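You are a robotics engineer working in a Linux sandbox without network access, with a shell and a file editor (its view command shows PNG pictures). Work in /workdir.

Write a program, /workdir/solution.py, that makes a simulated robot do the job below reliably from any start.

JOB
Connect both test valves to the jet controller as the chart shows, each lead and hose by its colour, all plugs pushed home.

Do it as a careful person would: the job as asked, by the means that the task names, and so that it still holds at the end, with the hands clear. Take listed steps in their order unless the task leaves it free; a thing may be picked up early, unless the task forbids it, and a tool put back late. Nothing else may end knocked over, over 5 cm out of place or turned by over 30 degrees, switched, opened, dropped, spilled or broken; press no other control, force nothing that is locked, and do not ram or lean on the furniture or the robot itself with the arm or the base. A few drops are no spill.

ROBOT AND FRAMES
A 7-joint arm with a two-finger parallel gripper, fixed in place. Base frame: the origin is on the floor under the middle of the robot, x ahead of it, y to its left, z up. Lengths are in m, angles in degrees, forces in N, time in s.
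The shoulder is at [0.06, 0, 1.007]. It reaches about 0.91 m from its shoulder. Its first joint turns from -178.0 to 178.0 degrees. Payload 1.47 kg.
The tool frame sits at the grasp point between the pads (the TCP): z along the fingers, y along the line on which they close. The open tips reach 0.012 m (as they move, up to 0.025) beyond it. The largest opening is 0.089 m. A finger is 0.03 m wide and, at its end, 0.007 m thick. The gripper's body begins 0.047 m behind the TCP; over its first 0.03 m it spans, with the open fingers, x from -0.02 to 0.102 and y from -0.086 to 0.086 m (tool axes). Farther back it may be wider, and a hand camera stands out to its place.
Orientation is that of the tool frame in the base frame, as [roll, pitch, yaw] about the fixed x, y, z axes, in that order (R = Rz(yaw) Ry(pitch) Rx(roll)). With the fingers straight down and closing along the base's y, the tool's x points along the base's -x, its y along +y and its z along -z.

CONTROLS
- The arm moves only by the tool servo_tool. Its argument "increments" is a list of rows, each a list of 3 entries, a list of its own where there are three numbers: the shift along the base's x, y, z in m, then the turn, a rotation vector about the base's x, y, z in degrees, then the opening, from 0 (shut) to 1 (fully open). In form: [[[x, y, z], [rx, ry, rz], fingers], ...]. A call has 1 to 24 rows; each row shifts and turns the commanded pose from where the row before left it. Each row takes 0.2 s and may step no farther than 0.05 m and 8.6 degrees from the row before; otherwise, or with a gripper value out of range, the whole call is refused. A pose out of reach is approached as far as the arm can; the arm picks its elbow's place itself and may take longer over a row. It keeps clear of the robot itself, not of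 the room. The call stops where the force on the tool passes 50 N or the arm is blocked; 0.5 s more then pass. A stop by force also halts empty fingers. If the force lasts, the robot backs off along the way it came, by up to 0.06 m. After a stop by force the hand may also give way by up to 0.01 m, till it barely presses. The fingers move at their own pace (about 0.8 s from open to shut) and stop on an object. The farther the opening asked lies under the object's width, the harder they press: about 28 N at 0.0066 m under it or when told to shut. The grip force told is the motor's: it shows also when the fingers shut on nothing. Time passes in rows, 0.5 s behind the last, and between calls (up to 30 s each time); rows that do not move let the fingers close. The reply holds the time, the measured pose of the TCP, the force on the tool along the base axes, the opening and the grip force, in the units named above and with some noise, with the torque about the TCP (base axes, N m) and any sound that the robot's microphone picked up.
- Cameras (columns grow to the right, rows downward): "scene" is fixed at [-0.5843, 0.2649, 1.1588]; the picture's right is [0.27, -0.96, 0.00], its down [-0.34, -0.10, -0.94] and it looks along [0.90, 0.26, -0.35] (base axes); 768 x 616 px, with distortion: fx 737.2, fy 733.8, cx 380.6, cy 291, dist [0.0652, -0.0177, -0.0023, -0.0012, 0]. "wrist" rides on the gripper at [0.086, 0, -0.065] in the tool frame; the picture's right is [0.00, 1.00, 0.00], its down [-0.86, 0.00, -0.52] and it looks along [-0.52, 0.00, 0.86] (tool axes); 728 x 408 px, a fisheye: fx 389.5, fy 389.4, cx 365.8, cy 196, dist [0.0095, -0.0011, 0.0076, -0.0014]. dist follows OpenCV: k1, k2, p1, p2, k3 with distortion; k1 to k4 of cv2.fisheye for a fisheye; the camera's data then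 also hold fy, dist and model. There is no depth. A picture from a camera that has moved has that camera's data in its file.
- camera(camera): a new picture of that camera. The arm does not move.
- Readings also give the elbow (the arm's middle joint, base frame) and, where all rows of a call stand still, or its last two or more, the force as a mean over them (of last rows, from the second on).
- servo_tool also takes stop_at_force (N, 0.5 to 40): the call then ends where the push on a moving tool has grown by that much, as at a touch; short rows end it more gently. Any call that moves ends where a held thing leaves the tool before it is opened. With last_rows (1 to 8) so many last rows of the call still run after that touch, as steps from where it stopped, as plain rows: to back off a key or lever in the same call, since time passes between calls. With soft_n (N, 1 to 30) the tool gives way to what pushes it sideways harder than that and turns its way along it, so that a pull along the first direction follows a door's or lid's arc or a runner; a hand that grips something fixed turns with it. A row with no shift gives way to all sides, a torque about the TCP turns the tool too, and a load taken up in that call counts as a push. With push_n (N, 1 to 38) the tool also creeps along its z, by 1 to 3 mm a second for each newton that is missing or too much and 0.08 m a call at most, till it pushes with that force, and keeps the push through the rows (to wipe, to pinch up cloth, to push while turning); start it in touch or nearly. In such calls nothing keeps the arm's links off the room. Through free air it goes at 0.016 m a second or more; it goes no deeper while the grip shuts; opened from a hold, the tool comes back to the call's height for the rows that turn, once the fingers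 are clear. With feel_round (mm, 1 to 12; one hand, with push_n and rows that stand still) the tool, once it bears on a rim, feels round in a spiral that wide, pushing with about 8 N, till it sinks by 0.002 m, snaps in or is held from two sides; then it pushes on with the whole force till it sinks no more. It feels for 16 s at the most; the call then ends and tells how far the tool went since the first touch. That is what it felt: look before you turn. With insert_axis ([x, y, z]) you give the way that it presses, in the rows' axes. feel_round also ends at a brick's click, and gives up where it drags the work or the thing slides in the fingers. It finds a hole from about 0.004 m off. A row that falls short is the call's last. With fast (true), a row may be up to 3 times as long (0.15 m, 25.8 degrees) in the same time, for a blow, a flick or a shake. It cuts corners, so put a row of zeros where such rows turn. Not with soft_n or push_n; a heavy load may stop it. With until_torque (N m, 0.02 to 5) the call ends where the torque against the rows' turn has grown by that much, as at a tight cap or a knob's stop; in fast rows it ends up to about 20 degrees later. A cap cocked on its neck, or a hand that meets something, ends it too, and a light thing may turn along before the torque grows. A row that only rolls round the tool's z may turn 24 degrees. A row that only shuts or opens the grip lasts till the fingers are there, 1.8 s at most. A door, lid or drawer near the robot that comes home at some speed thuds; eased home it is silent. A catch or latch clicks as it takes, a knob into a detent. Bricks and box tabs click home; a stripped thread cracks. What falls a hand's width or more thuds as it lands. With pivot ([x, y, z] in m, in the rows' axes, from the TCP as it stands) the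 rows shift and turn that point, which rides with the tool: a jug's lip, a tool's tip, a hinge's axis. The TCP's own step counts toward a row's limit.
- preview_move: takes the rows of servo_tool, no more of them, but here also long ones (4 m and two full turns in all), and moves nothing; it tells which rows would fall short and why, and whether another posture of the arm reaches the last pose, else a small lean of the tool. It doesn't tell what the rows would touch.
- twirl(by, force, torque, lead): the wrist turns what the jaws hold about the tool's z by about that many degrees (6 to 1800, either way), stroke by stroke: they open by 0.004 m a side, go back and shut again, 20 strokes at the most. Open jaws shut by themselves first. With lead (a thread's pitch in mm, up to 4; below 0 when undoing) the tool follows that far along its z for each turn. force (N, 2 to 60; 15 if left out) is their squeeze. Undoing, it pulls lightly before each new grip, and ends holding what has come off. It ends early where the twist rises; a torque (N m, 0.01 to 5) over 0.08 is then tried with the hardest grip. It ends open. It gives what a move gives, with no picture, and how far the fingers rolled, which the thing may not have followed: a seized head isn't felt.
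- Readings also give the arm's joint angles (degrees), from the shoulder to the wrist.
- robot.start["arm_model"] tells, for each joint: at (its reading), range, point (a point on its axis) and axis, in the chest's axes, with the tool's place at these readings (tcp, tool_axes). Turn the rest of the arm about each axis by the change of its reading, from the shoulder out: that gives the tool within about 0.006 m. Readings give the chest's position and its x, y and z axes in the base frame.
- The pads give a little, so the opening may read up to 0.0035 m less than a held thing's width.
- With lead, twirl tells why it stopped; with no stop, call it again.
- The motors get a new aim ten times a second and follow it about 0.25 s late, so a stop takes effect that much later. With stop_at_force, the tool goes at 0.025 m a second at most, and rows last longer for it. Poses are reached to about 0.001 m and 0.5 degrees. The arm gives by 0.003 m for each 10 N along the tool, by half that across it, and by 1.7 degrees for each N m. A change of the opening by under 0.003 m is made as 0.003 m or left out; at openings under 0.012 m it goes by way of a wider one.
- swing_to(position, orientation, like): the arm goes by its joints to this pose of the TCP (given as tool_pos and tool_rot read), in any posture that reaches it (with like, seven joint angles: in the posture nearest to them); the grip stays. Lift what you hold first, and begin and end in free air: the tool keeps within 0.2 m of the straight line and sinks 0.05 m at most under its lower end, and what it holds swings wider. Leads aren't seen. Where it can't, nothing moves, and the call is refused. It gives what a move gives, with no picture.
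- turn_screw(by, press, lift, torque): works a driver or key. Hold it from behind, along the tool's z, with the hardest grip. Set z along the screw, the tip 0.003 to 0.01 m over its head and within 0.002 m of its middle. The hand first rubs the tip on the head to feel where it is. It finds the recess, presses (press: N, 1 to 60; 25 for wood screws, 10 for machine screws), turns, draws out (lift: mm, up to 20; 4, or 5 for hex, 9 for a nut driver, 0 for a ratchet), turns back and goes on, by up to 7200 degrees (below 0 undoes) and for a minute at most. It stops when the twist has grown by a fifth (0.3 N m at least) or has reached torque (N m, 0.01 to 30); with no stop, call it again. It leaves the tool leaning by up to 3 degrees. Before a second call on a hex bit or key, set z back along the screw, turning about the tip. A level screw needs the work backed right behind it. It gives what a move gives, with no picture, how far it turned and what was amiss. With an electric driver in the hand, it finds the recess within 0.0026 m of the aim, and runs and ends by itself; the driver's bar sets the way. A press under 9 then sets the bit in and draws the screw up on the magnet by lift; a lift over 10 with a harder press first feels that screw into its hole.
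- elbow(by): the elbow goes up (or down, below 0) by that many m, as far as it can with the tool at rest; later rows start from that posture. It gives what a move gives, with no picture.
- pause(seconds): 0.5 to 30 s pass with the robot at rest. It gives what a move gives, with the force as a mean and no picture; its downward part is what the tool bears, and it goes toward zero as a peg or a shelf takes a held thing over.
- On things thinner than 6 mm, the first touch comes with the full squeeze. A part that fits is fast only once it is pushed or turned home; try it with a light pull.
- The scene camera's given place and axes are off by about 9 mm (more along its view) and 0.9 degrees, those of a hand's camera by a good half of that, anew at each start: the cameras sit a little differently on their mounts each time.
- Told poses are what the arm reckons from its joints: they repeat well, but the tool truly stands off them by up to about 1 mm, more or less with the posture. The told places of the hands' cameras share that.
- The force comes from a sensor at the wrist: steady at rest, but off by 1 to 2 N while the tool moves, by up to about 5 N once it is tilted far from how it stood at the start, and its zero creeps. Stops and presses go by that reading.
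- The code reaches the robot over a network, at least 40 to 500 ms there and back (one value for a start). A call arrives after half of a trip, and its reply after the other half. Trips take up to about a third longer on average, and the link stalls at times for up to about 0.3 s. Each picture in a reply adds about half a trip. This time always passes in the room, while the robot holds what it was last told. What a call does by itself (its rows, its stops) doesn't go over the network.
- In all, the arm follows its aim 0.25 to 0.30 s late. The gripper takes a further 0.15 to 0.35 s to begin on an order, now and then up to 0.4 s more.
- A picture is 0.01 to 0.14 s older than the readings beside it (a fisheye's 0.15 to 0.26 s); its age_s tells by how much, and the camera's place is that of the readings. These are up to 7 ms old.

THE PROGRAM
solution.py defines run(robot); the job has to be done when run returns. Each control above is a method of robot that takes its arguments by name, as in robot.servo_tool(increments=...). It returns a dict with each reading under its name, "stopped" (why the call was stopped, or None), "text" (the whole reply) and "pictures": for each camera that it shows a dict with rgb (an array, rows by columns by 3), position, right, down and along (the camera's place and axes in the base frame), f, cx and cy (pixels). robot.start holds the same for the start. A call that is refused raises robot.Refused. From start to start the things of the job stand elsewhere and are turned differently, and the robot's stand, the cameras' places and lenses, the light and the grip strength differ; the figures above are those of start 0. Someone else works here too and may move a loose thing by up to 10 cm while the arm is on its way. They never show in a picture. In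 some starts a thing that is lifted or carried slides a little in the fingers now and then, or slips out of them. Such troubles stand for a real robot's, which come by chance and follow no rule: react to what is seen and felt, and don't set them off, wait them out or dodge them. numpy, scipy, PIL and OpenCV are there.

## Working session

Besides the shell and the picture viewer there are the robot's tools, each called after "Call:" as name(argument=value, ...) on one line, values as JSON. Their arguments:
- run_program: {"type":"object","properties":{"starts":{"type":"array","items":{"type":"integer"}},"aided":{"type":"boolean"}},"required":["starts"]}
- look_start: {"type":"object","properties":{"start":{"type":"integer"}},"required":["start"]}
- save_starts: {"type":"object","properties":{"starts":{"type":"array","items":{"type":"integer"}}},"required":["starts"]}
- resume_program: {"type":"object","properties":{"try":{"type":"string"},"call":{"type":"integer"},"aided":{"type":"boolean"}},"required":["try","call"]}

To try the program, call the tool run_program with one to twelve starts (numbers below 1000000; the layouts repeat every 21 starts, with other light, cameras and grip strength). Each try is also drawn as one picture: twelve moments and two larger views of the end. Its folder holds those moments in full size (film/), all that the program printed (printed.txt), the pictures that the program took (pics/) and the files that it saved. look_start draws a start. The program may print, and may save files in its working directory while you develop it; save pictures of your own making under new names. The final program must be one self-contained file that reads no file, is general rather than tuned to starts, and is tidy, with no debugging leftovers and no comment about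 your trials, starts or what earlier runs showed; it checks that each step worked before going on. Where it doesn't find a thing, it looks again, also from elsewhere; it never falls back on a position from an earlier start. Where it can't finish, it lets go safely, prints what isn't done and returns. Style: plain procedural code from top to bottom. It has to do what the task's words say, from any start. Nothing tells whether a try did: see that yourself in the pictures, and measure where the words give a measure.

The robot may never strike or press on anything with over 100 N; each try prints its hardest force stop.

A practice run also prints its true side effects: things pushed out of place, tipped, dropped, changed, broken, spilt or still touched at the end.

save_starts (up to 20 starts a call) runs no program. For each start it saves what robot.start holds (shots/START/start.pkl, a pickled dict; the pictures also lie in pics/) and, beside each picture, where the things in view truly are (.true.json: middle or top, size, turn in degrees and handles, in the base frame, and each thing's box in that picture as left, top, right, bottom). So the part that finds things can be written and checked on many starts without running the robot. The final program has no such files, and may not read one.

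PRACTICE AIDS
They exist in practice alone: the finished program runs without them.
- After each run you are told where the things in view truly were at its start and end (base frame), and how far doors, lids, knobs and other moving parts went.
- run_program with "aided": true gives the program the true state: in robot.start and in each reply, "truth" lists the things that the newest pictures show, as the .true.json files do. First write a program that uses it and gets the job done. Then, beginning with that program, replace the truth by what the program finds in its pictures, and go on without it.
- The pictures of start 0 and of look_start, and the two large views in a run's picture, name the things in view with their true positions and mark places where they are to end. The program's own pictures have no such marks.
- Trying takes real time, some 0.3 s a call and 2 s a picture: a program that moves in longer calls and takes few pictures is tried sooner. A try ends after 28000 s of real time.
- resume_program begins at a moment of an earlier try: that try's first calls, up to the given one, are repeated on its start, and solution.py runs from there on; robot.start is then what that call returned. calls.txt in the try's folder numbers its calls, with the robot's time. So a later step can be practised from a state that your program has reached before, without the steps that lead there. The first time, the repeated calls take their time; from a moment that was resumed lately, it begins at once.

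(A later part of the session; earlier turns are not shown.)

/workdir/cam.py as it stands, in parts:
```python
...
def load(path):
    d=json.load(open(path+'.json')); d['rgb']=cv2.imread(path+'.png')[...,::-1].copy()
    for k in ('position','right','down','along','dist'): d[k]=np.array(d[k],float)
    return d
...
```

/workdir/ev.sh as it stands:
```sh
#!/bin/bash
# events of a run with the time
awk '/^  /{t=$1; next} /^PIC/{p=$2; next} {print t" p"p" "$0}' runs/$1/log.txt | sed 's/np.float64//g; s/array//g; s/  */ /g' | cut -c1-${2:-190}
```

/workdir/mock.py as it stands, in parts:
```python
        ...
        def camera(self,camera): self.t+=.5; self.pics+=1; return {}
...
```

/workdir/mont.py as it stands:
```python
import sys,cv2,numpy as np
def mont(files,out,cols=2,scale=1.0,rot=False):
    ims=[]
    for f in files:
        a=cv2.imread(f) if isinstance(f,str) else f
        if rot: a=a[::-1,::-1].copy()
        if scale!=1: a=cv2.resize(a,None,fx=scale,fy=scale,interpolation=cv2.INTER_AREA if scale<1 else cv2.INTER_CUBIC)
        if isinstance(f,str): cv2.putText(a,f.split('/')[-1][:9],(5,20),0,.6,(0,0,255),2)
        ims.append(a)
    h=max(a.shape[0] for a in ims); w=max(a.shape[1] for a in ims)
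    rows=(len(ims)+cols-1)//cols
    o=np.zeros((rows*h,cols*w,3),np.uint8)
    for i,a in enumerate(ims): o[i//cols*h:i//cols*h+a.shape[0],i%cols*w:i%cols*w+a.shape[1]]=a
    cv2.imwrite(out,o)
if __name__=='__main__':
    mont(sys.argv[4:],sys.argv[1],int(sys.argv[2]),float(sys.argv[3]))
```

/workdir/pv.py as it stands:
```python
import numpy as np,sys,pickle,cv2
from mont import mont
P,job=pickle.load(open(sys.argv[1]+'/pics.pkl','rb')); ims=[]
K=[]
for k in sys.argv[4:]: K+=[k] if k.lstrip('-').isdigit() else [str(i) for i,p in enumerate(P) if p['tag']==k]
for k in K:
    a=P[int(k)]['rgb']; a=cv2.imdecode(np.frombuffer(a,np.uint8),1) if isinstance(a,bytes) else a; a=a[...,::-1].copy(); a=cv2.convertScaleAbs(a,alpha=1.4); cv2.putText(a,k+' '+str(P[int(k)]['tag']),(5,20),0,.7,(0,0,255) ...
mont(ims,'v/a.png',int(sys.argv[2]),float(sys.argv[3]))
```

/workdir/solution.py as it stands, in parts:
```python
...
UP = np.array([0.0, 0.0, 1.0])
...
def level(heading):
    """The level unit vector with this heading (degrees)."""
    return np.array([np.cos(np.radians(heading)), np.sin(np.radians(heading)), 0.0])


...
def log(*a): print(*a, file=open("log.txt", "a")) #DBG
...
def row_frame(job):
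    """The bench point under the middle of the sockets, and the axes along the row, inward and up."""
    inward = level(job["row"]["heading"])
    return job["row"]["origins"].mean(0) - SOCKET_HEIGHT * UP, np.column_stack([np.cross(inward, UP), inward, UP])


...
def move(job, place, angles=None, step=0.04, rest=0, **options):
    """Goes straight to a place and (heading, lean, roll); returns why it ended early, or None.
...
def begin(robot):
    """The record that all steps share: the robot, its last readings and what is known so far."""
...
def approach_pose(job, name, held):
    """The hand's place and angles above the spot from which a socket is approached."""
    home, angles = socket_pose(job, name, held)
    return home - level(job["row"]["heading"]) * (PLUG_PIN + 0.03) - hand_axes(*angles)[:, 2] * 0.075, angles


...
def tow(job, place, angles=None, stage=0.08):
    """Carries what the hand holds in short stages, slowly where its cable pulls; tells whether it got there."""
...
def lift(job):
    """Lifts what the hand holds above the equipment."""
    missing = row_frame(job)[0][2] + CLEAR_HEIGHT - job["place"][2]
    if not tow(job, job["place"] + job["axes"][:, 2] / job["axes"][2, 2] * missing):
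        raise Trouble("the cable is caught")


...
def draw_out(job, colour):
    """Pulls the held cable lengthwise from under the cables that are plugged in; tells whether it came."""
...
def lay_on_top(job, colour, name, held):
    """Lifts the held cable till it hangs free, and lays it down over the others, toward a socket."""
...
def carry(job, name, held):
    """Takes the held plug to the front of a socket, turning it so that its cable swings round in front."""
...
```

```bash
cd /workdir; cat > xr.py <<'EOF'


def resume(robot, run, filled, grip=1.0):
    import pickle
    old = pickle.load(open(f"/workdir/runs/{run}/pics.pkl", "rb"))[1]
    job = begin(robot)
    job.update(row=old["row"], mount=old["mount"], filled=list(filled), pushed=set(filled), grip=grip, least_width=0.0125, overview=old["overview"])
    return job


def film(job, tag=""):
    r = job["robot"].camera(camera="scene")
    origin, frame = row_frame(job)
    T = [(t["name"].split()[0][:3], np.round((np.array(t["centre"]) - origin) @ frame * 1000).astype(int).tolist()) for t in r["truth"] if "plug" in t["name"]]
    log("FILM", tag, job["reply"]["t"], np.round((job["place"] - origin) @ frame * 1000).astype(int).tolist(), " ".join(f"{n}{c}".replace(" ", "") for n, c in T))


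_servo = servo
def servo(job, rows, **options):
    if not job.get("film"):
        return _servo(job, rows, **options)
    ended = None
    for k in range(0, len(rows), job["film"]):
        ended = _servo(job, rows[k:k + job["film"]], **options)
        film(job)
        if ended:
            break
    return ended
EOF
cat > m5.py <<'EOF'


def run(robot):
    job = resume(robot, "016_start7", ["VALVE B AIR", "AIR 2"], 0.0)
    held = np.array([-0.0209, 0.0189, 0.0])
    job["film"] = 8
    global barest_spot
    barest_spot = lambda job, colour, along: row_frame(job)[0] + row_frame(job)[1] @ (along, -0.13, 0)
    film(job)
    lift(job)
    draw_out(job, "black")
    lay_on_top(job, "black", "VALVE B TRIG", held)
    carry(job, "VALVE B TRIG", held)
EOF
cat src/[a-y]_*.py xr.py m5.py > solution.py; python3 -m py_compile solution.py
```

```text
(no output)
```

Call:
resume_program(try="016_start7", call=98, aided=true)

```text
start 7: the program ran to its end; ended at 201 s after 42 calls; force stops 0; side effects: black lead a is still touched; picture: runs/017_start7/film.png
truly, at the start (base frame, m): blue air hose middle [0.12, 0.448, 0.743]; blue hose plug middle [-0.128, 0.438, 0.747], turned 92.0 degrees; blue hose plug middle [0.368, 0.455, 0.747], turned 92.0 degrees; black trigger lead middle [0.266, 0.496, 0.743]; black plug middle [0.036, 0.488, 0.747], turned 92.0 degrees; black plug middle [0.496, 0.501, 0.747], turned 92.0 degrees; green air hose middle [0.235, 0.564, 0.743]; green hose plug middle [0.024, 0.546, 0.747], turned 95.0 degrees; green hose plug middle [0.447, 0.579, 0.747], turned -86.0 degrees; yellow trigger lead middle [0.133, 0.594, 0.743]; yellow plug middle [-0.061, 0.586, 0.747], turned 92.0 degrees; yellow plug middle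 [0.327, 0.599, 0.747], turned 93.0 degrees
truly, at the end (base frame, m): blue air hose middle [0.12, 0.434, 0.743]; blue hose plug middle [-0.127, 0.435, 0.747], turned 76.0 degrees; blue hose plug middle [0.368, 0.455, 0.747], turned -88.0 degrees; black trigger lead middle [0.177, 0.517, 0.754]; black plug middle [0.333, 0.597, 0.784], turned -157.0 degrees; black plug middle [-0.041, 0.562, 0.747], turned -110.0 degrees; green air hose middle [0.296, 0.516, 0.762]; green hose plug middle [0.377, 0.623, 0.785], turned 168.0 degrees; green hose plug middle [0.222, 0.623, 0.785], turned 178.0 degrees; yellow trigger lead middle [0.132, 0.599, 0.743]; yellow plug middle [-0.062, 0.587, 0.747], turned 97.0 degrees; yellow plug middle [0.327, 0.599, 0.747], turned 92.0 degrees
```

```bash
cd /workdir; grep FILM runs/017_start7/log.txt; ls runs/017_start7/pics | tr '\n' ' '
```

```text
FILM  167.6 [-112, -145, 26] blu[-278,-195,8] blu[218,-180,8] bla[-120,-145,8] bla[341,-134,8] gre[227,-12,46] gre[72,-12,46] yel[-212,-47,8] yel[177,-36,8]
FILM  168.9 [-112, -146, 88] blu[-278,-195,8] blu[218,-180,8] bla[-120,-145,70] bla[333,-132,8] gre[227,-12,46] gre[72,-12,46] yel[-212,-47,8] yel[177,-36,8]
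FILM  170.2 [-111, -145, 150] blu[-278,-195,8] blu[218,-180,8] bla[-119,-144,133] bla[309,-134,8] gre[227,-12,46] gre[72,-12,46] yel[-212,-47,8] yel[177,-36,8]
FILM  171.5 [-181, -145, 149] blu[-278,-195,8] blu[218,-180,8] bla[-191,-144,133] bla[243,-135,8] gre[227,-12,46] gre[72,-12,46] yel[-212,-47,8] yel[177,-36,8]
FILM  172.9 [-250, -145, 150] blu[-278,-195,8] blu[218,-180,8] bla[-261,-144,134] bla[173,-136,8] gre[227,-12,46] gre[72,-12,46] yel[177,-36,8]
FILM  174.2 [-319, -145, 150] blu[-278,-195,8] blu[218,-180,8] bla[-332,-145,135] bla[102,-137,8] gre[227,-12,46] gre[72,-12,46] yel[177,-36,8]
FILM  175.7 [-388, -145, 150] blu[-278,-195,8] blu[218,-180,8] bla[-402,-145,136] bla[31,-138,8] gre[227,-12,46] gre[72,-12,46] yel[177,-36,8]
FILM  177.1 [-360, -137, 209] blu[-278,-195,8] blu[218,-180,8] bla[-375,-133,198] bla[31,-139,8] gre[227,-12,46] gre[72,-12,46] yel[-212,-47,8] yel[177,-36,8]
FILM  178.6 [-334, -127, 271] blu[-278,-195,8] blu[218,-180,8] bla[-349,-120,259] bla[16,-140,9] gre[227,-12,46] gre[72,-12,46] yel[-212,-47,8] yel[177,-36,8]
FILM  179.9 [-306, -118, 330] blu[-278,-195,8] blu[218,-180,8] bla[-320,-109,320] bla[-1,-138,11] gre[227,-12,46] gre[72,-12,46] yel[-212,-47,8] yel[177,-36,8]
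FILM  181.3 [-280, -108, 390] blu[-278,-195,8] blu[218,-180,8] bla[-293,-97,381] bla[-69,-147,11] gre[227,-12,46] gre[72,-12,46] yel[-212,-47,8] yel[177,-36,8]
FILM  183.0 [-252, -101, 451] blu[-280,-198,8] blu[218,-180,8] bla[-263,-86,443] bla[-256,-52,16] gre[227,-12,46] gre[72,-12,46] yel[-212,-47,8] yel[177,-36,8]
FILM  184.2 [-224, -91, 510] blu[-277,-199,8] blu[218,-180,8] bla[-234,-74,503] bla[-259,-35,59] gre[227,-12,46] gre[72,-12,46] yel[-212,-47,8] yel[177,-36,8]
FILM  186.8 [-225, -91, 488] blu[-277,-199,8] blu[218,-180,8] bla[-233,-74,482] bla[-253,-45,36] gre[227,-12,46] gre[72,-12,46] yel[-212,-47,8] yel[177,-36,8]
FILM  189.2 [-224, -91, 466] blu[-277,-199,8] blu[218,-180,8] bla[-233,-74,460] bla[-220,-68,24] gre[227,-12,46] gre[72,-12,46] yel[-212,-47,8] yel[177,-36,8]
FILM  191.7 [-224, -91, 444] blu[-277,-199,8] blu[218,-180,8] bla[-233,-74,439] bla[-210,-80,17] gre[227,-12,46] gre[72,-12,46] yel[-212,-47,8] yel[177,-36,8]
FILM  193.8 [-123, -84, 368] blu[-277,-199,8] blu[218,-180,8] bla[-128,-68,358] bla[-202,-81,8] gre[227,-12,46] gre[72,-12,46] yel[-212,-47,8] yel[177,-36,8]
FILM  195.5 [-21, -78, 292] blu[-277,-199,8] blu[218,-180,8] bla[-24,-63,278] bla[-198,-77,8] gre[227,-12,46] gre[72,-12,46] yel[-212,-47,8] yel[177,-36,8]
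FILM  197.3 [82, -71, 215] blu[-277,-199,8] blu[218,-180,8] bla[81,-59,199] bla[-195,-75,8] gre[227,-12,46] gre[72,-12,46] yel[-212,-47,8] yel[177,-36,8]
FILM  199.0 [183, -65, 140] blu[-277,-199,8] blu[218,-180,8] bla[184,-57,121] bla[-191,-74,8] gre[227,-12,46] gre[72,-12,46] yel[-212,-47,8] yel[177,-36,8]
FILM  200.5 [182, -47, 63] blu[-277,-199,8] blu[218,-180,8] bla[183,-38,45] bla[-191,-72,8] gre[227,-12,46] gre[72,-12,46] yel[-212,-47,8] yel[177,-36,8]
124_scene.json 124_scene.png 126_scene.json 126_scene.png 128_scene.json 128_scene.png 130_scene.json 130_scene.png 132_scene.json 132_scene.png 134_scene.json 134_scene.png 136_scene.json 136_scene.png 138_scene.json 138_scene.png 140_scene.json 140_scene.png 142_scene.json 142_scene.png 144_scene.json 144_scene.png 146_scene.json 146_scene.png 148_scene.json 148_scene.png 150_scene.json 150_scene.png 152_scene.json 152_scene.png 154_scene.json 154_scene.png 155_scene.json 155_scene.png 157_scene.json 157_scene.png 159_scene.json 159_scene.png 161_scene.json 161_scene.png 163_scene.json 163_scene.png 165_scene.json 165_scene.png 
```

```bash
cd /workdir; cat > m5.py <<'EOF'


def glide(job, places):
    steps = np.diff([job["place"], *places], axis=0)
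    return servo(job, [(step, np.zeros(3)) for step in steps])


def run(robot):
    job = resume(robot, "016_start7", ["VALVE B AIR", "AIR 2"], 0.0)
    held = np.array([-0.0209, 0.0189, 0.0])
    origin, frame = row_frame(job)
    lift(job)
    draw_out(job, "black")
    length = 0.46
    spot = origin + frame @ (-0.202, -0.13, 0)
    angles = np.array([job["row"]["heading"] + 30, 45, 0])
    top = spot + level(angles[0]) * 0.045 + (length + 0.017) * UP
    film(job)
    tow(job, top - 0.11 * UP, angles, stage=0.07)
    film(job)
    job["film"] = 4
    lags = np.linspace(1, 0, 17)[1:]
    glide(job, [top - UP * (0.02 + 0.09 * lag ** 2 + 0.0 * lag) for lag in lags])
    glide(job, [top + UP * d for d in np.linspace(-0.02, 0.02, 21)[1:]])
    job["film"] = 0
    for _ in range(6):
        film(job, "hang")
    job["film"] = 4
    move(job, top - 0.02 * UP + 0.06 * frame[:, 0], step=0.008)
    job["film"] = 0
    tow(job, *approach_pose(job, "VALVE B TRIG", held), stage=0.15)
    film(job)
    carry(job, "VALVE B TRIG", held)
    film(job)
EOF
cat src/[a-y]_*.py xr.py m5.py > solution.py; python3 -m py_compile solution.py
```

```text
(no output)
```

Call:
resume_program(try="016_start7", call=98, aided=true)

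```text
start 7: the program ran to its end; ended at 209 s after 49 calls; force stops 0; side effects: black lead a is still touched; picture: runs/018_start7/film.png
truly, at the start (base frame, m): blue air hose middle [0.12, 0.448, 0.743]; blue hose plug middle [-0.128, 0.438, 0.747], turned 92.0 degrees; blue hose plug middle [0.368, 0.455, 0.747], turned 92.0 degrees; black trigger lead middle [0.266, 0.496, 0.743]; black plug middle [0.036, 0.488, 0.747], turned 92.0 degrees; black plug middle [0.496, 0.501, 0.747], turned 92.0 degrees; green air hose middle [0.235, 0.564, 0.743]; green hose plug middle [0.024, 0.546, 0.747], turned 95.0 degrees; green hose plug middle [0.447, 0.579, 0.747], turned -86.0 degrees; yellow trigger lead middle [0.133, 0.594, 0.743]; yellow plug middle [-0.061, 0.586, 0.747], turned 92.0 degrees; yellow plug middle [0.327, 0.599, 0.747], turned 93.0 degrees
truly, at the end (base frame, m): blue air hose middle [0.12, 0.446, 0.743]; blue hose plug middle [-0.128, 0.439, 0.747], turned 85.0 degrees; blue hose plug middle [0.368, 0.455, 0.747], turned 92.0 degrees; black trigger lead middle [0.199, 0.497, 0.754]; black plug middle [0.334, 0.597, 0.786], turned 151.0 degrees; black plug middle [-0.017, 0.525, 0.747], turned -99.0 degrees; green air hose middle [0.296, 0.516, 0.762]; green hose plug middle [0.377, 0.623, 0.785], turned 170.0 degrees; green hose plug middle [0.222, 0.623, 0.785], turned 178.0 degrees; yellow trigger lead middle [0.132, 0.599, 0.743]; yellow plug middle [-0.062, 0.587, 0.747], turned 97.0 degrees; yellow plug middle [0.327, 0.599, 0.747], turned 92.0 degrees
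```

```bash
cd /workdir; grep FILM runs/018_start7/log.txt | sed 's/ gre.*//'
```

```text
FILM  174.3 [-388, -145, 149] blu[-278,-195,8] bla[-402,-146,136]
FILM  179.6 [-225, -91, 367] blu[-278,-195,8] bla[-234,-74,361] bla[31,-142,11] yel[-212,-47,8]
FILM  181.3 [-225, -91, 407] blu[-278,-195,8] blu[218,-180,8] bla[-234,-74,401] bla[-42,-134,12]
FILM  183.0 [-225, -91, 435] blu[-278,-195,8] blu[218,-180,8] bla[-234,-74,429] bla[-256,-106,16]
FILM  184.7 [-225, -91, 452] blu[-278,-195,8] blu[218,-180,8] bla[-234,-74,446] bla[-256,-109,18]
FILM  186.4 [-225, -91, 457] blu[-278,-195,8] blu[218,-180,8] bla[-234,-74,451] bla[-190,-127,19]
FILM  188.0 [-224, -91, 465] blu[-278,-195,8] blu[218,-180,8] bla[-233,-74,459] bla[-123,-115,27]
FILM  189.7 [-224, -91, 473] blu[-278,-195,8] blu[218,-180,8] bla[-233,-74,466] bla[-126,-118,27]
FILM  191.4 [-224, -91, 481] blu[-278,-195,8] blu[218,-180,8] bla[-233,-74,475] bla[-165,-115,27]
FILM  193.1 [-224, -91, 489] blu[-278,-195,8] blu[218,-180,8] bla[-233,-74,482] bla[-181,-118,33]
FILM  194.8 [-224, -91, 497] blu[-278,-195,8] blu[218,-180,8] bla[-233,-74,491] bla[-221,-117,39]
FILM hang 194.8 [-224, -91, 497] blu[-278,-195,8] blu[218,-180,8] bla[-233,-74,491] bla[-241,-99,40]
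FILM hang 194.8 [-224, -91, 497] blu[-278,-195,8] blu[218,-180,8] bla[-233,-74,491] bla[-225,-97,39]
FILM hang 194.8 [-224, -91, 497] blu[-278,-195,8] blu[218,-180,8] bla[-233,-74,491] bla[-193,-113,40]
FILM hang 194.8 [-224, -91, 497] blu[-278,-195,8] blu[218,-180,8] bla[-233,-74,491] bla[-181,-128,41]
FILM hang 194.8 [-224, -91, 497] blu[-278,-195,8] blu[218,-180,8] bla[-233,-74,491] bla[-205,-125,40]
FILM hang 194.8 [-224, -91, 497] blu[-278,-195,8] blu[218,-180,8] bla[-233,-74,491] bla[-234,-107,39]
FILM  197.8 [-197, -91, 479] blu[-278,-195,8] blu[218,-180,8] bla[-206,-74,473] bla[-199,-118,27]
FILM  199.5 [-171, -90, 462] blu[-278,-195,8] blu[218,-180,8] bla[-180,-73,456] bla[-199,-118,27]
FILM  200.6 [-164, -91, 457] blu[-278,-195,8] blu[218,-180,8] bla[-173,-74,451] bla[-198,-118,27]
FILM  206.9 [182, -65, 138] blu[-278,-195,8] blu[218,-180,8] bla[183,-57,121] bla[-167,-113,8]
FILM  208.3 [184, -47, 65] blu[-278,-195,8] blu[218,-180,8] bla[184,-38,47] bla[-167,-109,8]
```

```bash
cd /workdir; for r in 016_start3 016_start7 016_start8 016_start12; do echo $r; ./ev.sh $r 170 | grep SWING; sort runs/$r/printed.txt | uniq -c | cut -c1-200; done;  ./ev.sh 016_start12 170 | grep -v "^.* gap\|touch\|pressed\|felt" | sed -n '34,90p'
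```

```text
016_start3
768.7 p91 SWING [76.2, 8.1, 26.3, 96.3, -5.5, 82.1, 161.8] [90.9, 7.4, 10.2, 96.4, -3.3, 81.9, 160.2]
835.1 p98 SWING [143.4, 9.8, -46.9, 96.7, 4.5, 81.9, 154.1] [98.3, 7.0, 2.4, 96.6, -2.7, 81.8, 159.9]
864.8 p102 SWING [42.7, -3.1, 22.4, 96.9, -1.5, 91.5, 155.1] [60.7, -2.8, 5.0, 96.9, -2.3, 91.6, 155.7]
      1 Not done: no plug is home in TRIG 2
      5 black to TRIG 2: it slipped out of the fingers
      2 black to TRIG 2: the cable is caught
016_start7
112.5 p12 SWING [57.9, 0.3, 21.9, 93.9, -2.4, 91.3, 159.4] [57.9, 0.3, 21.9, 93.9, -2.4, 91.3, 159.4]
217.3 p20 SWING [59.5, 0.1, 20.2, 94.2, -2.0, 91.1, 159.2] [59.5, 0.2, 20.2, 94.1, -2.1, 91.1, 159.2]
220.0 p21 SWING [84.1, 26.1, 35.0, 75.6, -15.9, 88.5, 167.8] [84.1, 26.1, 35.0, 75.6, -15.9, 88.5, 167.8]
249.0 p24 SWING [-93.1, -48.4, 117.0, 55.2, 42.1, 95.8, 129.6] [64.8, 36.1, -13.3, 57.2, 7.8, 87.5, 143.7]
332.7 p33 SWING [16.3, 1.9, 64.4, 93.1, -3.6, 91.8, 160.4] [37.8, 1.2, 42.3, 93.1, -2.7, 91.8, 159.6]
371.3 p35 SWING [56.6, 0.5, 23.4, 93.5, -2.7, 91.5, 159.5] [56.6, 0.6, 23.4, 93.5, -2.7, 91.5, 159.5]
374.1 p36 SWING [82.6, 26.7, 37.4, 75.6, -17.4, 88.6, 168.4] [82.6, 26.7, 37.4, 75.6, -17.4, 88.6, 168.4]
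400.8 p39 SWING [36.5, 40.4, 39.6, 56.5, -24.3, 90.5, 158.3] [65.4, 35.8, -13.8, 57.5, 8.3, 87.6, 143.4]
604.7 p63 SWING [93.8, 23.7, 21.1, 76.1, -9.9, 87.2, 164.0] [93.8, 23.7, 21.1, 76.1, -9.9, 87.2, 164.0]
618.9 p67 SWING [92.8, 24.0, 22.6, 75.9, -10.8, 87.7, 164.3] [92.8, 24.0, 22.6, 75.9, -10.8, 87.7, 164.3]
633.0 p71 SWING [89.2, 24.8, 27.7, 75.6, -13.1, 87.9, 166.1] [89.2, 24.8, 27.7, 75.6, -13.1, 87.9, 166.1]
647.0 p75 SWING [89.2, 25.1, 27.8, 75.4, -12.8, 88.2, 166.0] [89.2, 25.1, 27.8, 75.4, -12.8, 88.2, 166.0]
693.0 p83 SWING [90.3, 24.7, 26.3, 75.5, -12.4, 88.0, 165.9] [90.3, 24.7, 26.3, 75.5, -12.4, 88.0, 165.9]
721.2 p86 SWING [38.0, 39.9, 36.8, 56.2, -22.6, 89.9, 158.0] [65.6, 36.2, -13.9, 57.1, 8.2, 87.5, 143.8]
794.6 p93 SWING [-93.2, -48.2, 117.9, 55.0, 41.1, 95.8, 130.0] [65.1, 36.0, -13.0, 57.3, 7.2, 87.7, 143.9]
856.9 p98 SWING [-1.5, 4.2, 84.1, 93.6, -5.8, 91.8, 162.5] [59.7, 0.6, 20.2, 93.6, -2.3, 91.7, 159.6]
893.2 p100 SWING [58.5, 0.5, 21.0, 93.8, -2.1, 91.2, 159.2] [58.5, 0.5, 21.0, 93.8, -2.1, 91.2, 159.1]
896.0 p101 SWING [83.6, 26.3, 35.6, 75.6, -16.1, 88.6, 168.1] [83.6, 26.3, 35.6, 75.6, -16.1, 88.6, 168.1]
902.3 p102 SWING [57.5, 0.2, 22.4, 94.0, -2.3, 91.3, 159.1] [57.5, 0.2, 22.4, 94.0, -2.3, 91.3, 159.1]
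924.3 p104 SWING [57.8, 0.4, 22.1, 93.8, -2.4, 91.4, 159.7] [57.8, 0.4, 22.1, 93.8, -2.4, 91.4, 159.7]
927.1 p105 SWING [83.2, 26.5, 36.5, 75.5, -16.8, 88.8, 168.2] [83.2, 26.5, 36.5, 75.5, -16.8, 88.8, 168.2]
933.6 p106 SWING [56.5, 0.2, 23.2, 94.0, -2.1, 91.2, 159.1] [56.5, 0.2, 23.2, 94.0, -2.1, 91.2, 159.1]
956.1 p108 SWING [53.4, 0.5, 26.4, 93.7, -2.5, 91.6, 159.0] [53.4, 0.6, 26.4, 93.6, -2.5, 91.6, 159.0]
958.8 p109 SWING [81.2, 27.6, 39.8, 75.0, -18.4, 89.6, 169.4] [81.2, 27.6, 39.8, 75.0, -18.4, 89.6, 169.4]
966.1 p110 SWING [52.9, 0.0, 26.8, 94.2, -2.2, 90.9, 159.1] [52.9, 0.0, 26.8, 94.2, -2.2, 90.9, 159.1]
988.4 p112 SWING [53.1, 0.3, 26.7, 93.9, -2.3, 91.2, 159.4] [53.1, 0.3, 26.7, 93.9, -2.4, 91.3, 159.4]
991.2 p113 SWING [81.1, 27.8, 40.0, 74.8, -18.6, 89.6, 169.4] [81.1, 27.8, 40.0, 74.8, -18.6, 89.6, 169.4]
999.7 p115 SWING [50.6, 0.8, 29.2, 93.5, -2.2, 91.6, 159.4] [50.6, 0.8, 29.2, 93.4, -2.2, 91.6, 159.4]
1005.4 p116 SWING [50.6, 0.7, 29.2, 93.5, -2.2, 91.5, 159.4] [50.6, 1.0, 29.2, 93.3, -2.3, 91.6, 159.4]
1008.2 p117 SWING [79.9, 28.0, 41.9, 75.2, -19.5, 89.5, 170.2] [79.9, 28.0, 41.9, 75.2, -19.5, 89.5, 170.2]
1014.2 p118 SWING [45.0, 36.9, 22.2, 57.1, -13.0, 88.3, 153.1] [65.2, 36.5, -13.9, 56.3, 8.2, 88.3, 143.3]
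      2 A black plug was not taken: a place is out of reach
      5 A black plug was not taken: a place to look from is out of reach
      1 Not done: no plug is home in VALVE A AIR, TRIG 2, AIR 1
     12 The elbow stays as it is: it found no way there; nothing moved
      5 black to TRIG 2: it slipped out of the fingers
      6 black to TRIG 2: the cable is caught
     12 blue to AIR 1: the cable was not found
016_start8
      1 All eight plugs are home.
016_start12
120.3 p12 SWING [39.1, -22.1, 29.6, 112.8, 7.9, 91.7, 149.1] [72.0, -18.5, 3.7, 112.8, -0.9, 91.0, 158.4]
390.6 p34 SWING [77.5, 4.7, 36.3, 100.7, -2.2, 82.2, 159.5] [114.2, 3.9, -2.0, 100.7, 0.7, 82.1, 157.3]
      1 All eight plugs are home.
254.8 p24 PINCH black (([8.88210058e-03, 4.26278434e-01, 7.44138013e-01, 1.71000000e+02,
274.7 p24 CONNECT black TRIG 2
278.3 p25 FOUND black [(0.81, [-0.167, -0.126, 0.007], 175), (0.63, [0.607, 0.01, 0.007], 74), (0.41, [-0.605, -0.082, 0.007], 96)]
285.1 p27 measured black 0.85 [-0.0169, 0.4087, 0.746, 173.25, 2.0] ('err(al,ac,z)', [-0.9, -0.4, -1.5], 'yaw', -1.8, 'tilt', 90, 2.0)
285.1 p27 plan (([0.0039131 , 0.40627433, 0.76470164]), ([173.25, 0. , 0. ]), 0.022)
291.1 p27 grasp [173. 0. 0.] depth 6.6
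292.9 p27 held [-0.0218 0.0178 0.1996]
300.6 p28 in hand 2.6 [-21.8 17.8 0.2] ([-22.7, 0.3, 18.2], 90)
314.5 p28 HOME TRIG 2 snap 2.7 [ -0. -30. 3.]
320.3 p28 CONNECT yellow TRIG 1
322.9 p29 FOUND yellow [(0.75, [-0.224, -0.04, 0.007], 171), (0.54, [0.187, -0.076, 0.007], 354)]
329.6 p31 measured yellow 0.94 [-0.0724, 0.4937, 0.7468, 173.5, 0.0] ('err(al,ac,z)', [-1.6, 0.5, -0.2], 'yaw', -1.5, 'tilt', 90, 0.0)
329.6 p31 plan (([-0.05233773, 0.48441929, 0.76847827]), ([173.5, 0. , 18. ]), 0.018)
335.5 p31 grasp [174. 0. 18.] depth 2.3
337.3 p31 held [-0.0212 0.0224 -0.159 ]
342.8 p31 LAY [-0.357 -0.05 0. ] [164.94707852 45. 0. ]
363.0 p32 in hand -0.5 [-21.2 22.4 -0.2] ([-22.4, -0.4, 23.3], 90)
377.2 p32 HOME TRIG 1 snap 3.8 [ 1. -35. 3.]
382.6 p32 CONNECT yellow VALVE A TRIG
385.2 p33 FOUND yellow []
390.6 p34 SWING [77.5, 4.7, 36.3, 100.7, -2.2, 82.2, 159.5] [114.2, 3.9, -2.0, 100.7, 0.7, 82.1, 157.3]
390.6 p34 FOUND yellow [(0.86, [-0.337, 0.043, 0.007], 136)]
395.8 p36 measured yellow 0.97 [-0.1859, 0.5775, 0.747, 135.5, 1.75] ('err(al,ac,z)', [-0.4, -0.5, -0.4], 'yaw', 0.5, 'tilt', 90, 1.8)
395.8 p36 plan (([-0.17095452, 0.56276827, 0.76470164]), ([135.5, 0. , 0. ]), 0.022)
402.2 p36 grasp [136. 0. 0.] depth 6.6
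403.8 p36 held [-0.0213 0.018 -0.1 ]
410.9 p37 in hand 0.4 [-21.3 18. -0.1] ([-21.6, 0.8, 19.2], 90)
426.6 p37 HOME VALVE A TRIG snap 4.4 [ 1. -29. 2.]
432.2 p37 CONNECT blue AIR 1
435.0 p38 FOUND blue [(0.82, [-0.191, -0.074, 0.007], 157)]
441.1 p40 measured blue 0.98 [-0.0392, 0.4598, 0.7468, 157.75, 0.25] ('err(al,ac,z)', [-1.1, 0.4, -0.2], 'yaw', -0.2, 'tilt', 90, 0.3)
441.1 p40 plan (([-0.01975679, 0.45180093, 0.76470164]), ([157.75, 0. , 0. ]), 0.022)
447.0 p40 grasp [158. 0. 0.] depth 6.5
448.8 p40 held [-0.0199 0.0183 -0.1999]
455.1 p40 LAY [-0.364 -0.04 0. ] [164.94707852 45. 0. ]
476.8 p41 in hand -1.3 [-19.9 18.3 -0.2] ([-21.5, 0.9, 17.7], 90)
492.1 p41 HOME AIR 1 snap 4.1 [ 1. -24. 0.]
498.3 p41 CONNECT blue VALVE A AIR
501.0 p42 FOUND blue [(0.53, [-0.334, 0.029, 0.007], 98), (0.49, [-0.315, -0.037, 0.007], 293)]
516.0 p44 measured blue 0.98 [-0.1794, 0.5643, 0.7464, 91.75, 3.0] ('err(al,ac,z)', [0.3, -2.0, -1.2], 'yaw', 0.8, 'tilt', 90, 3.0)
516.0 p44 plan (([-0.17877946, 0.54333789, 0.76470164]), ([451.75, 0. , 0. ]), 0.022)
522.4 p44 grasp [452. 0. 0.] depth 6.8
524.0 p44 held [-0.0203 0.0178 0.2006]
546.1 p45 in hand 0.7 [-20.3 17.8 0.2] ([-19.6, 1.0, 19.0], 90)
560.6 p45 HOME VALVE A AIR snap 3.5 [ 0. -28. 3.]
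```

```bash
cd /workdir; python3 - <<'EOF'
import json,numpy as np
ROWS={0:(.25,.585),1:(.25,.585),2:(.25,.635),3:(.25,.585),4:(.25,.535),5:(.3,.535),6:(.35,.585),7:(.15,.635),8:(.2,.535),9:(.15,.635),10:(.35,.535),11:(.25,.535),12:(.15,.535),13:(.25,.585),14:(.3,.535),15:(.15,.535),16:(.3,.585),17:(.2,.585),18:(.2,.635),19:(.3,.585)}
for s,r in ROWS.items():
    T=json.load(open(f'shots/{s}/pics/000_scene.true.json'))['things']; o=[]
    for c in ('green','black','yellow','blue'):
        P=sorted([np.round((np.array(t['centre'][:2])-r)*1000).astype(int).tolist() for t in T if c in t['name'] and 'plug' in t['name']])
        o.append(c[:3]+str(P).replace(' ',''))
    print(s,r,*o)
EOF
python3 pv.py runs/016_start8 2 1.0 0 8 12 16
```

```text
0 (0.25, 0.585) gre[[-139,-92],[286,-89]] bla[[-239,-208],[219,-163]] yel[[-183,-41],[205,-38]] blu[[-375,-71],[121,-51]]
1 (0.25, 0.585) gre[[-297,-98],[124,-123]] bla[[-165,-135],[286,-66]] yel[[-190,-44],[197,-69]] blu[[-131,-191],[362,-136]]
2 (0.25, 0.635) gre[[-309,-117],[115,-116]] bla[[-189,-142],[267,-153]] yel[[-121,-61],[267,-73]] blu[[-178,-179],[311,-108]]
3 (0.25, 0.585) gre[[-268,-44],[144,-141]] bla[[-133,-133],[320,-62]] yel[[-122,16],[234,-119]] blu[[-263,-182],[232,-205]]
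4 (0.25, 0.535) gre[[-230,-87],[194,-92]] bla[[-301,-89],[156,-141]] yel[[-110,-65],[277,-45]] blu[[-195,-198],[299,-148]]
5 (0.3, 0.535) gre[[-140,-89],[284,-86]] bla[[-240,-160],[217,-211]] yel[[-158,-43],[230,-48]] blu[[-132,-179],[361,-123]]
6 (0.35, 0.585) gre[[-218,-93],[206,-111]] bla[[-346,-106],[113,-138]] yel[[-232,-50],[156,-45]] blu[[-323,-193],[173,-207]]
7 (0.15, 0.635) gre[[-126,-89],[297,-56]] bla[[-114,-147],[346,-134]] yel[[-211,-49],[177,-36]] blu[[-278,-197],[218,-180]]
8 (0.2, 0.535) gre[[-51,-246],[313,-112]] bla[[-147,-146],[313,-156]] yel[[-264,-111],[119,-46]] blu[[-311,-171],[184,-204]]
9 (0.15, 0.635) gre[[-224,-88],[199,-109]] bla[[-233,-174],[217,-167]] yel[[-165,-45],[223,-54]] blu[[-315,-91],[163,-200]]
10 (0.35, 0.535) gre[[-271,-75],[153,-75]] bla[[-111,-157],[343,-84]] yel[[-128,-37],[259,-59]] blu[[-336,-201],[159,-174]]
11 (0.25, 0.535) gre[[-193,-92],[231,-97]] bla[[-199,-124],[260,-130]] yel[[-246,-47],[142,-47]] blu[[-337,-81],[147,-190]]
12 (0.15, 0.535) gre[[-319,-129],[103,-83]] bla[[-251,-162],[208,-138]] yel[[-212,-42],[175,-74]] blu[[-335,-167],[160,-198]]
13 (0.25, 0.585) gre[[-224,-47],[195,-100]] bla[[-250,-199],[209,-154]] yel[[-134,-68],[250,-63]] blu[[-268,-131],[221,-192]]
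14 (0.3, 0.535) gre[[-95,-100],[313,-8]] bla[[-291,-177],[167,-147]] yel[[-247,-61],[141,-49]] blu[[-153,-186],[343,-191]]
15 (0.15, 0.535) gre[[-265,-80],[149,-24]] bla[[-203,-119],[252,-121]] yel[[-182,-64],[205,-38]] blu[[-298,-212],[198,-204]]
16 (0.3, 0.585) gre[[-305,-124],[117,-107]] bla[[-216,-135],[235,-173]] yel[[-136,-56],[246,-118]] blu[[-144,-166],[346,-105]]
17 (0.2, 0.585) gre[[-104,-78],[319,-105]] bla[[-239,-101],[221,-111]] yel[[-224,-52],[164,-48]] blu[[-220,-212],[275,-181]]
18 (0.2, 0.635) gre[[-194,-94],[230,-86]] bla[[-122,-135],[335,-183]] yel[[-194,-46],[194,-50]] blu[[-318,-164],[177,-198]]
19 (0.3, 0.585) gre[[-148,-32],[258,-146]] bla[[-344,-73],[112,-130]] yel[[-261,-131],[117,-68]] blu[[-187,-185],[297,-73]]
```

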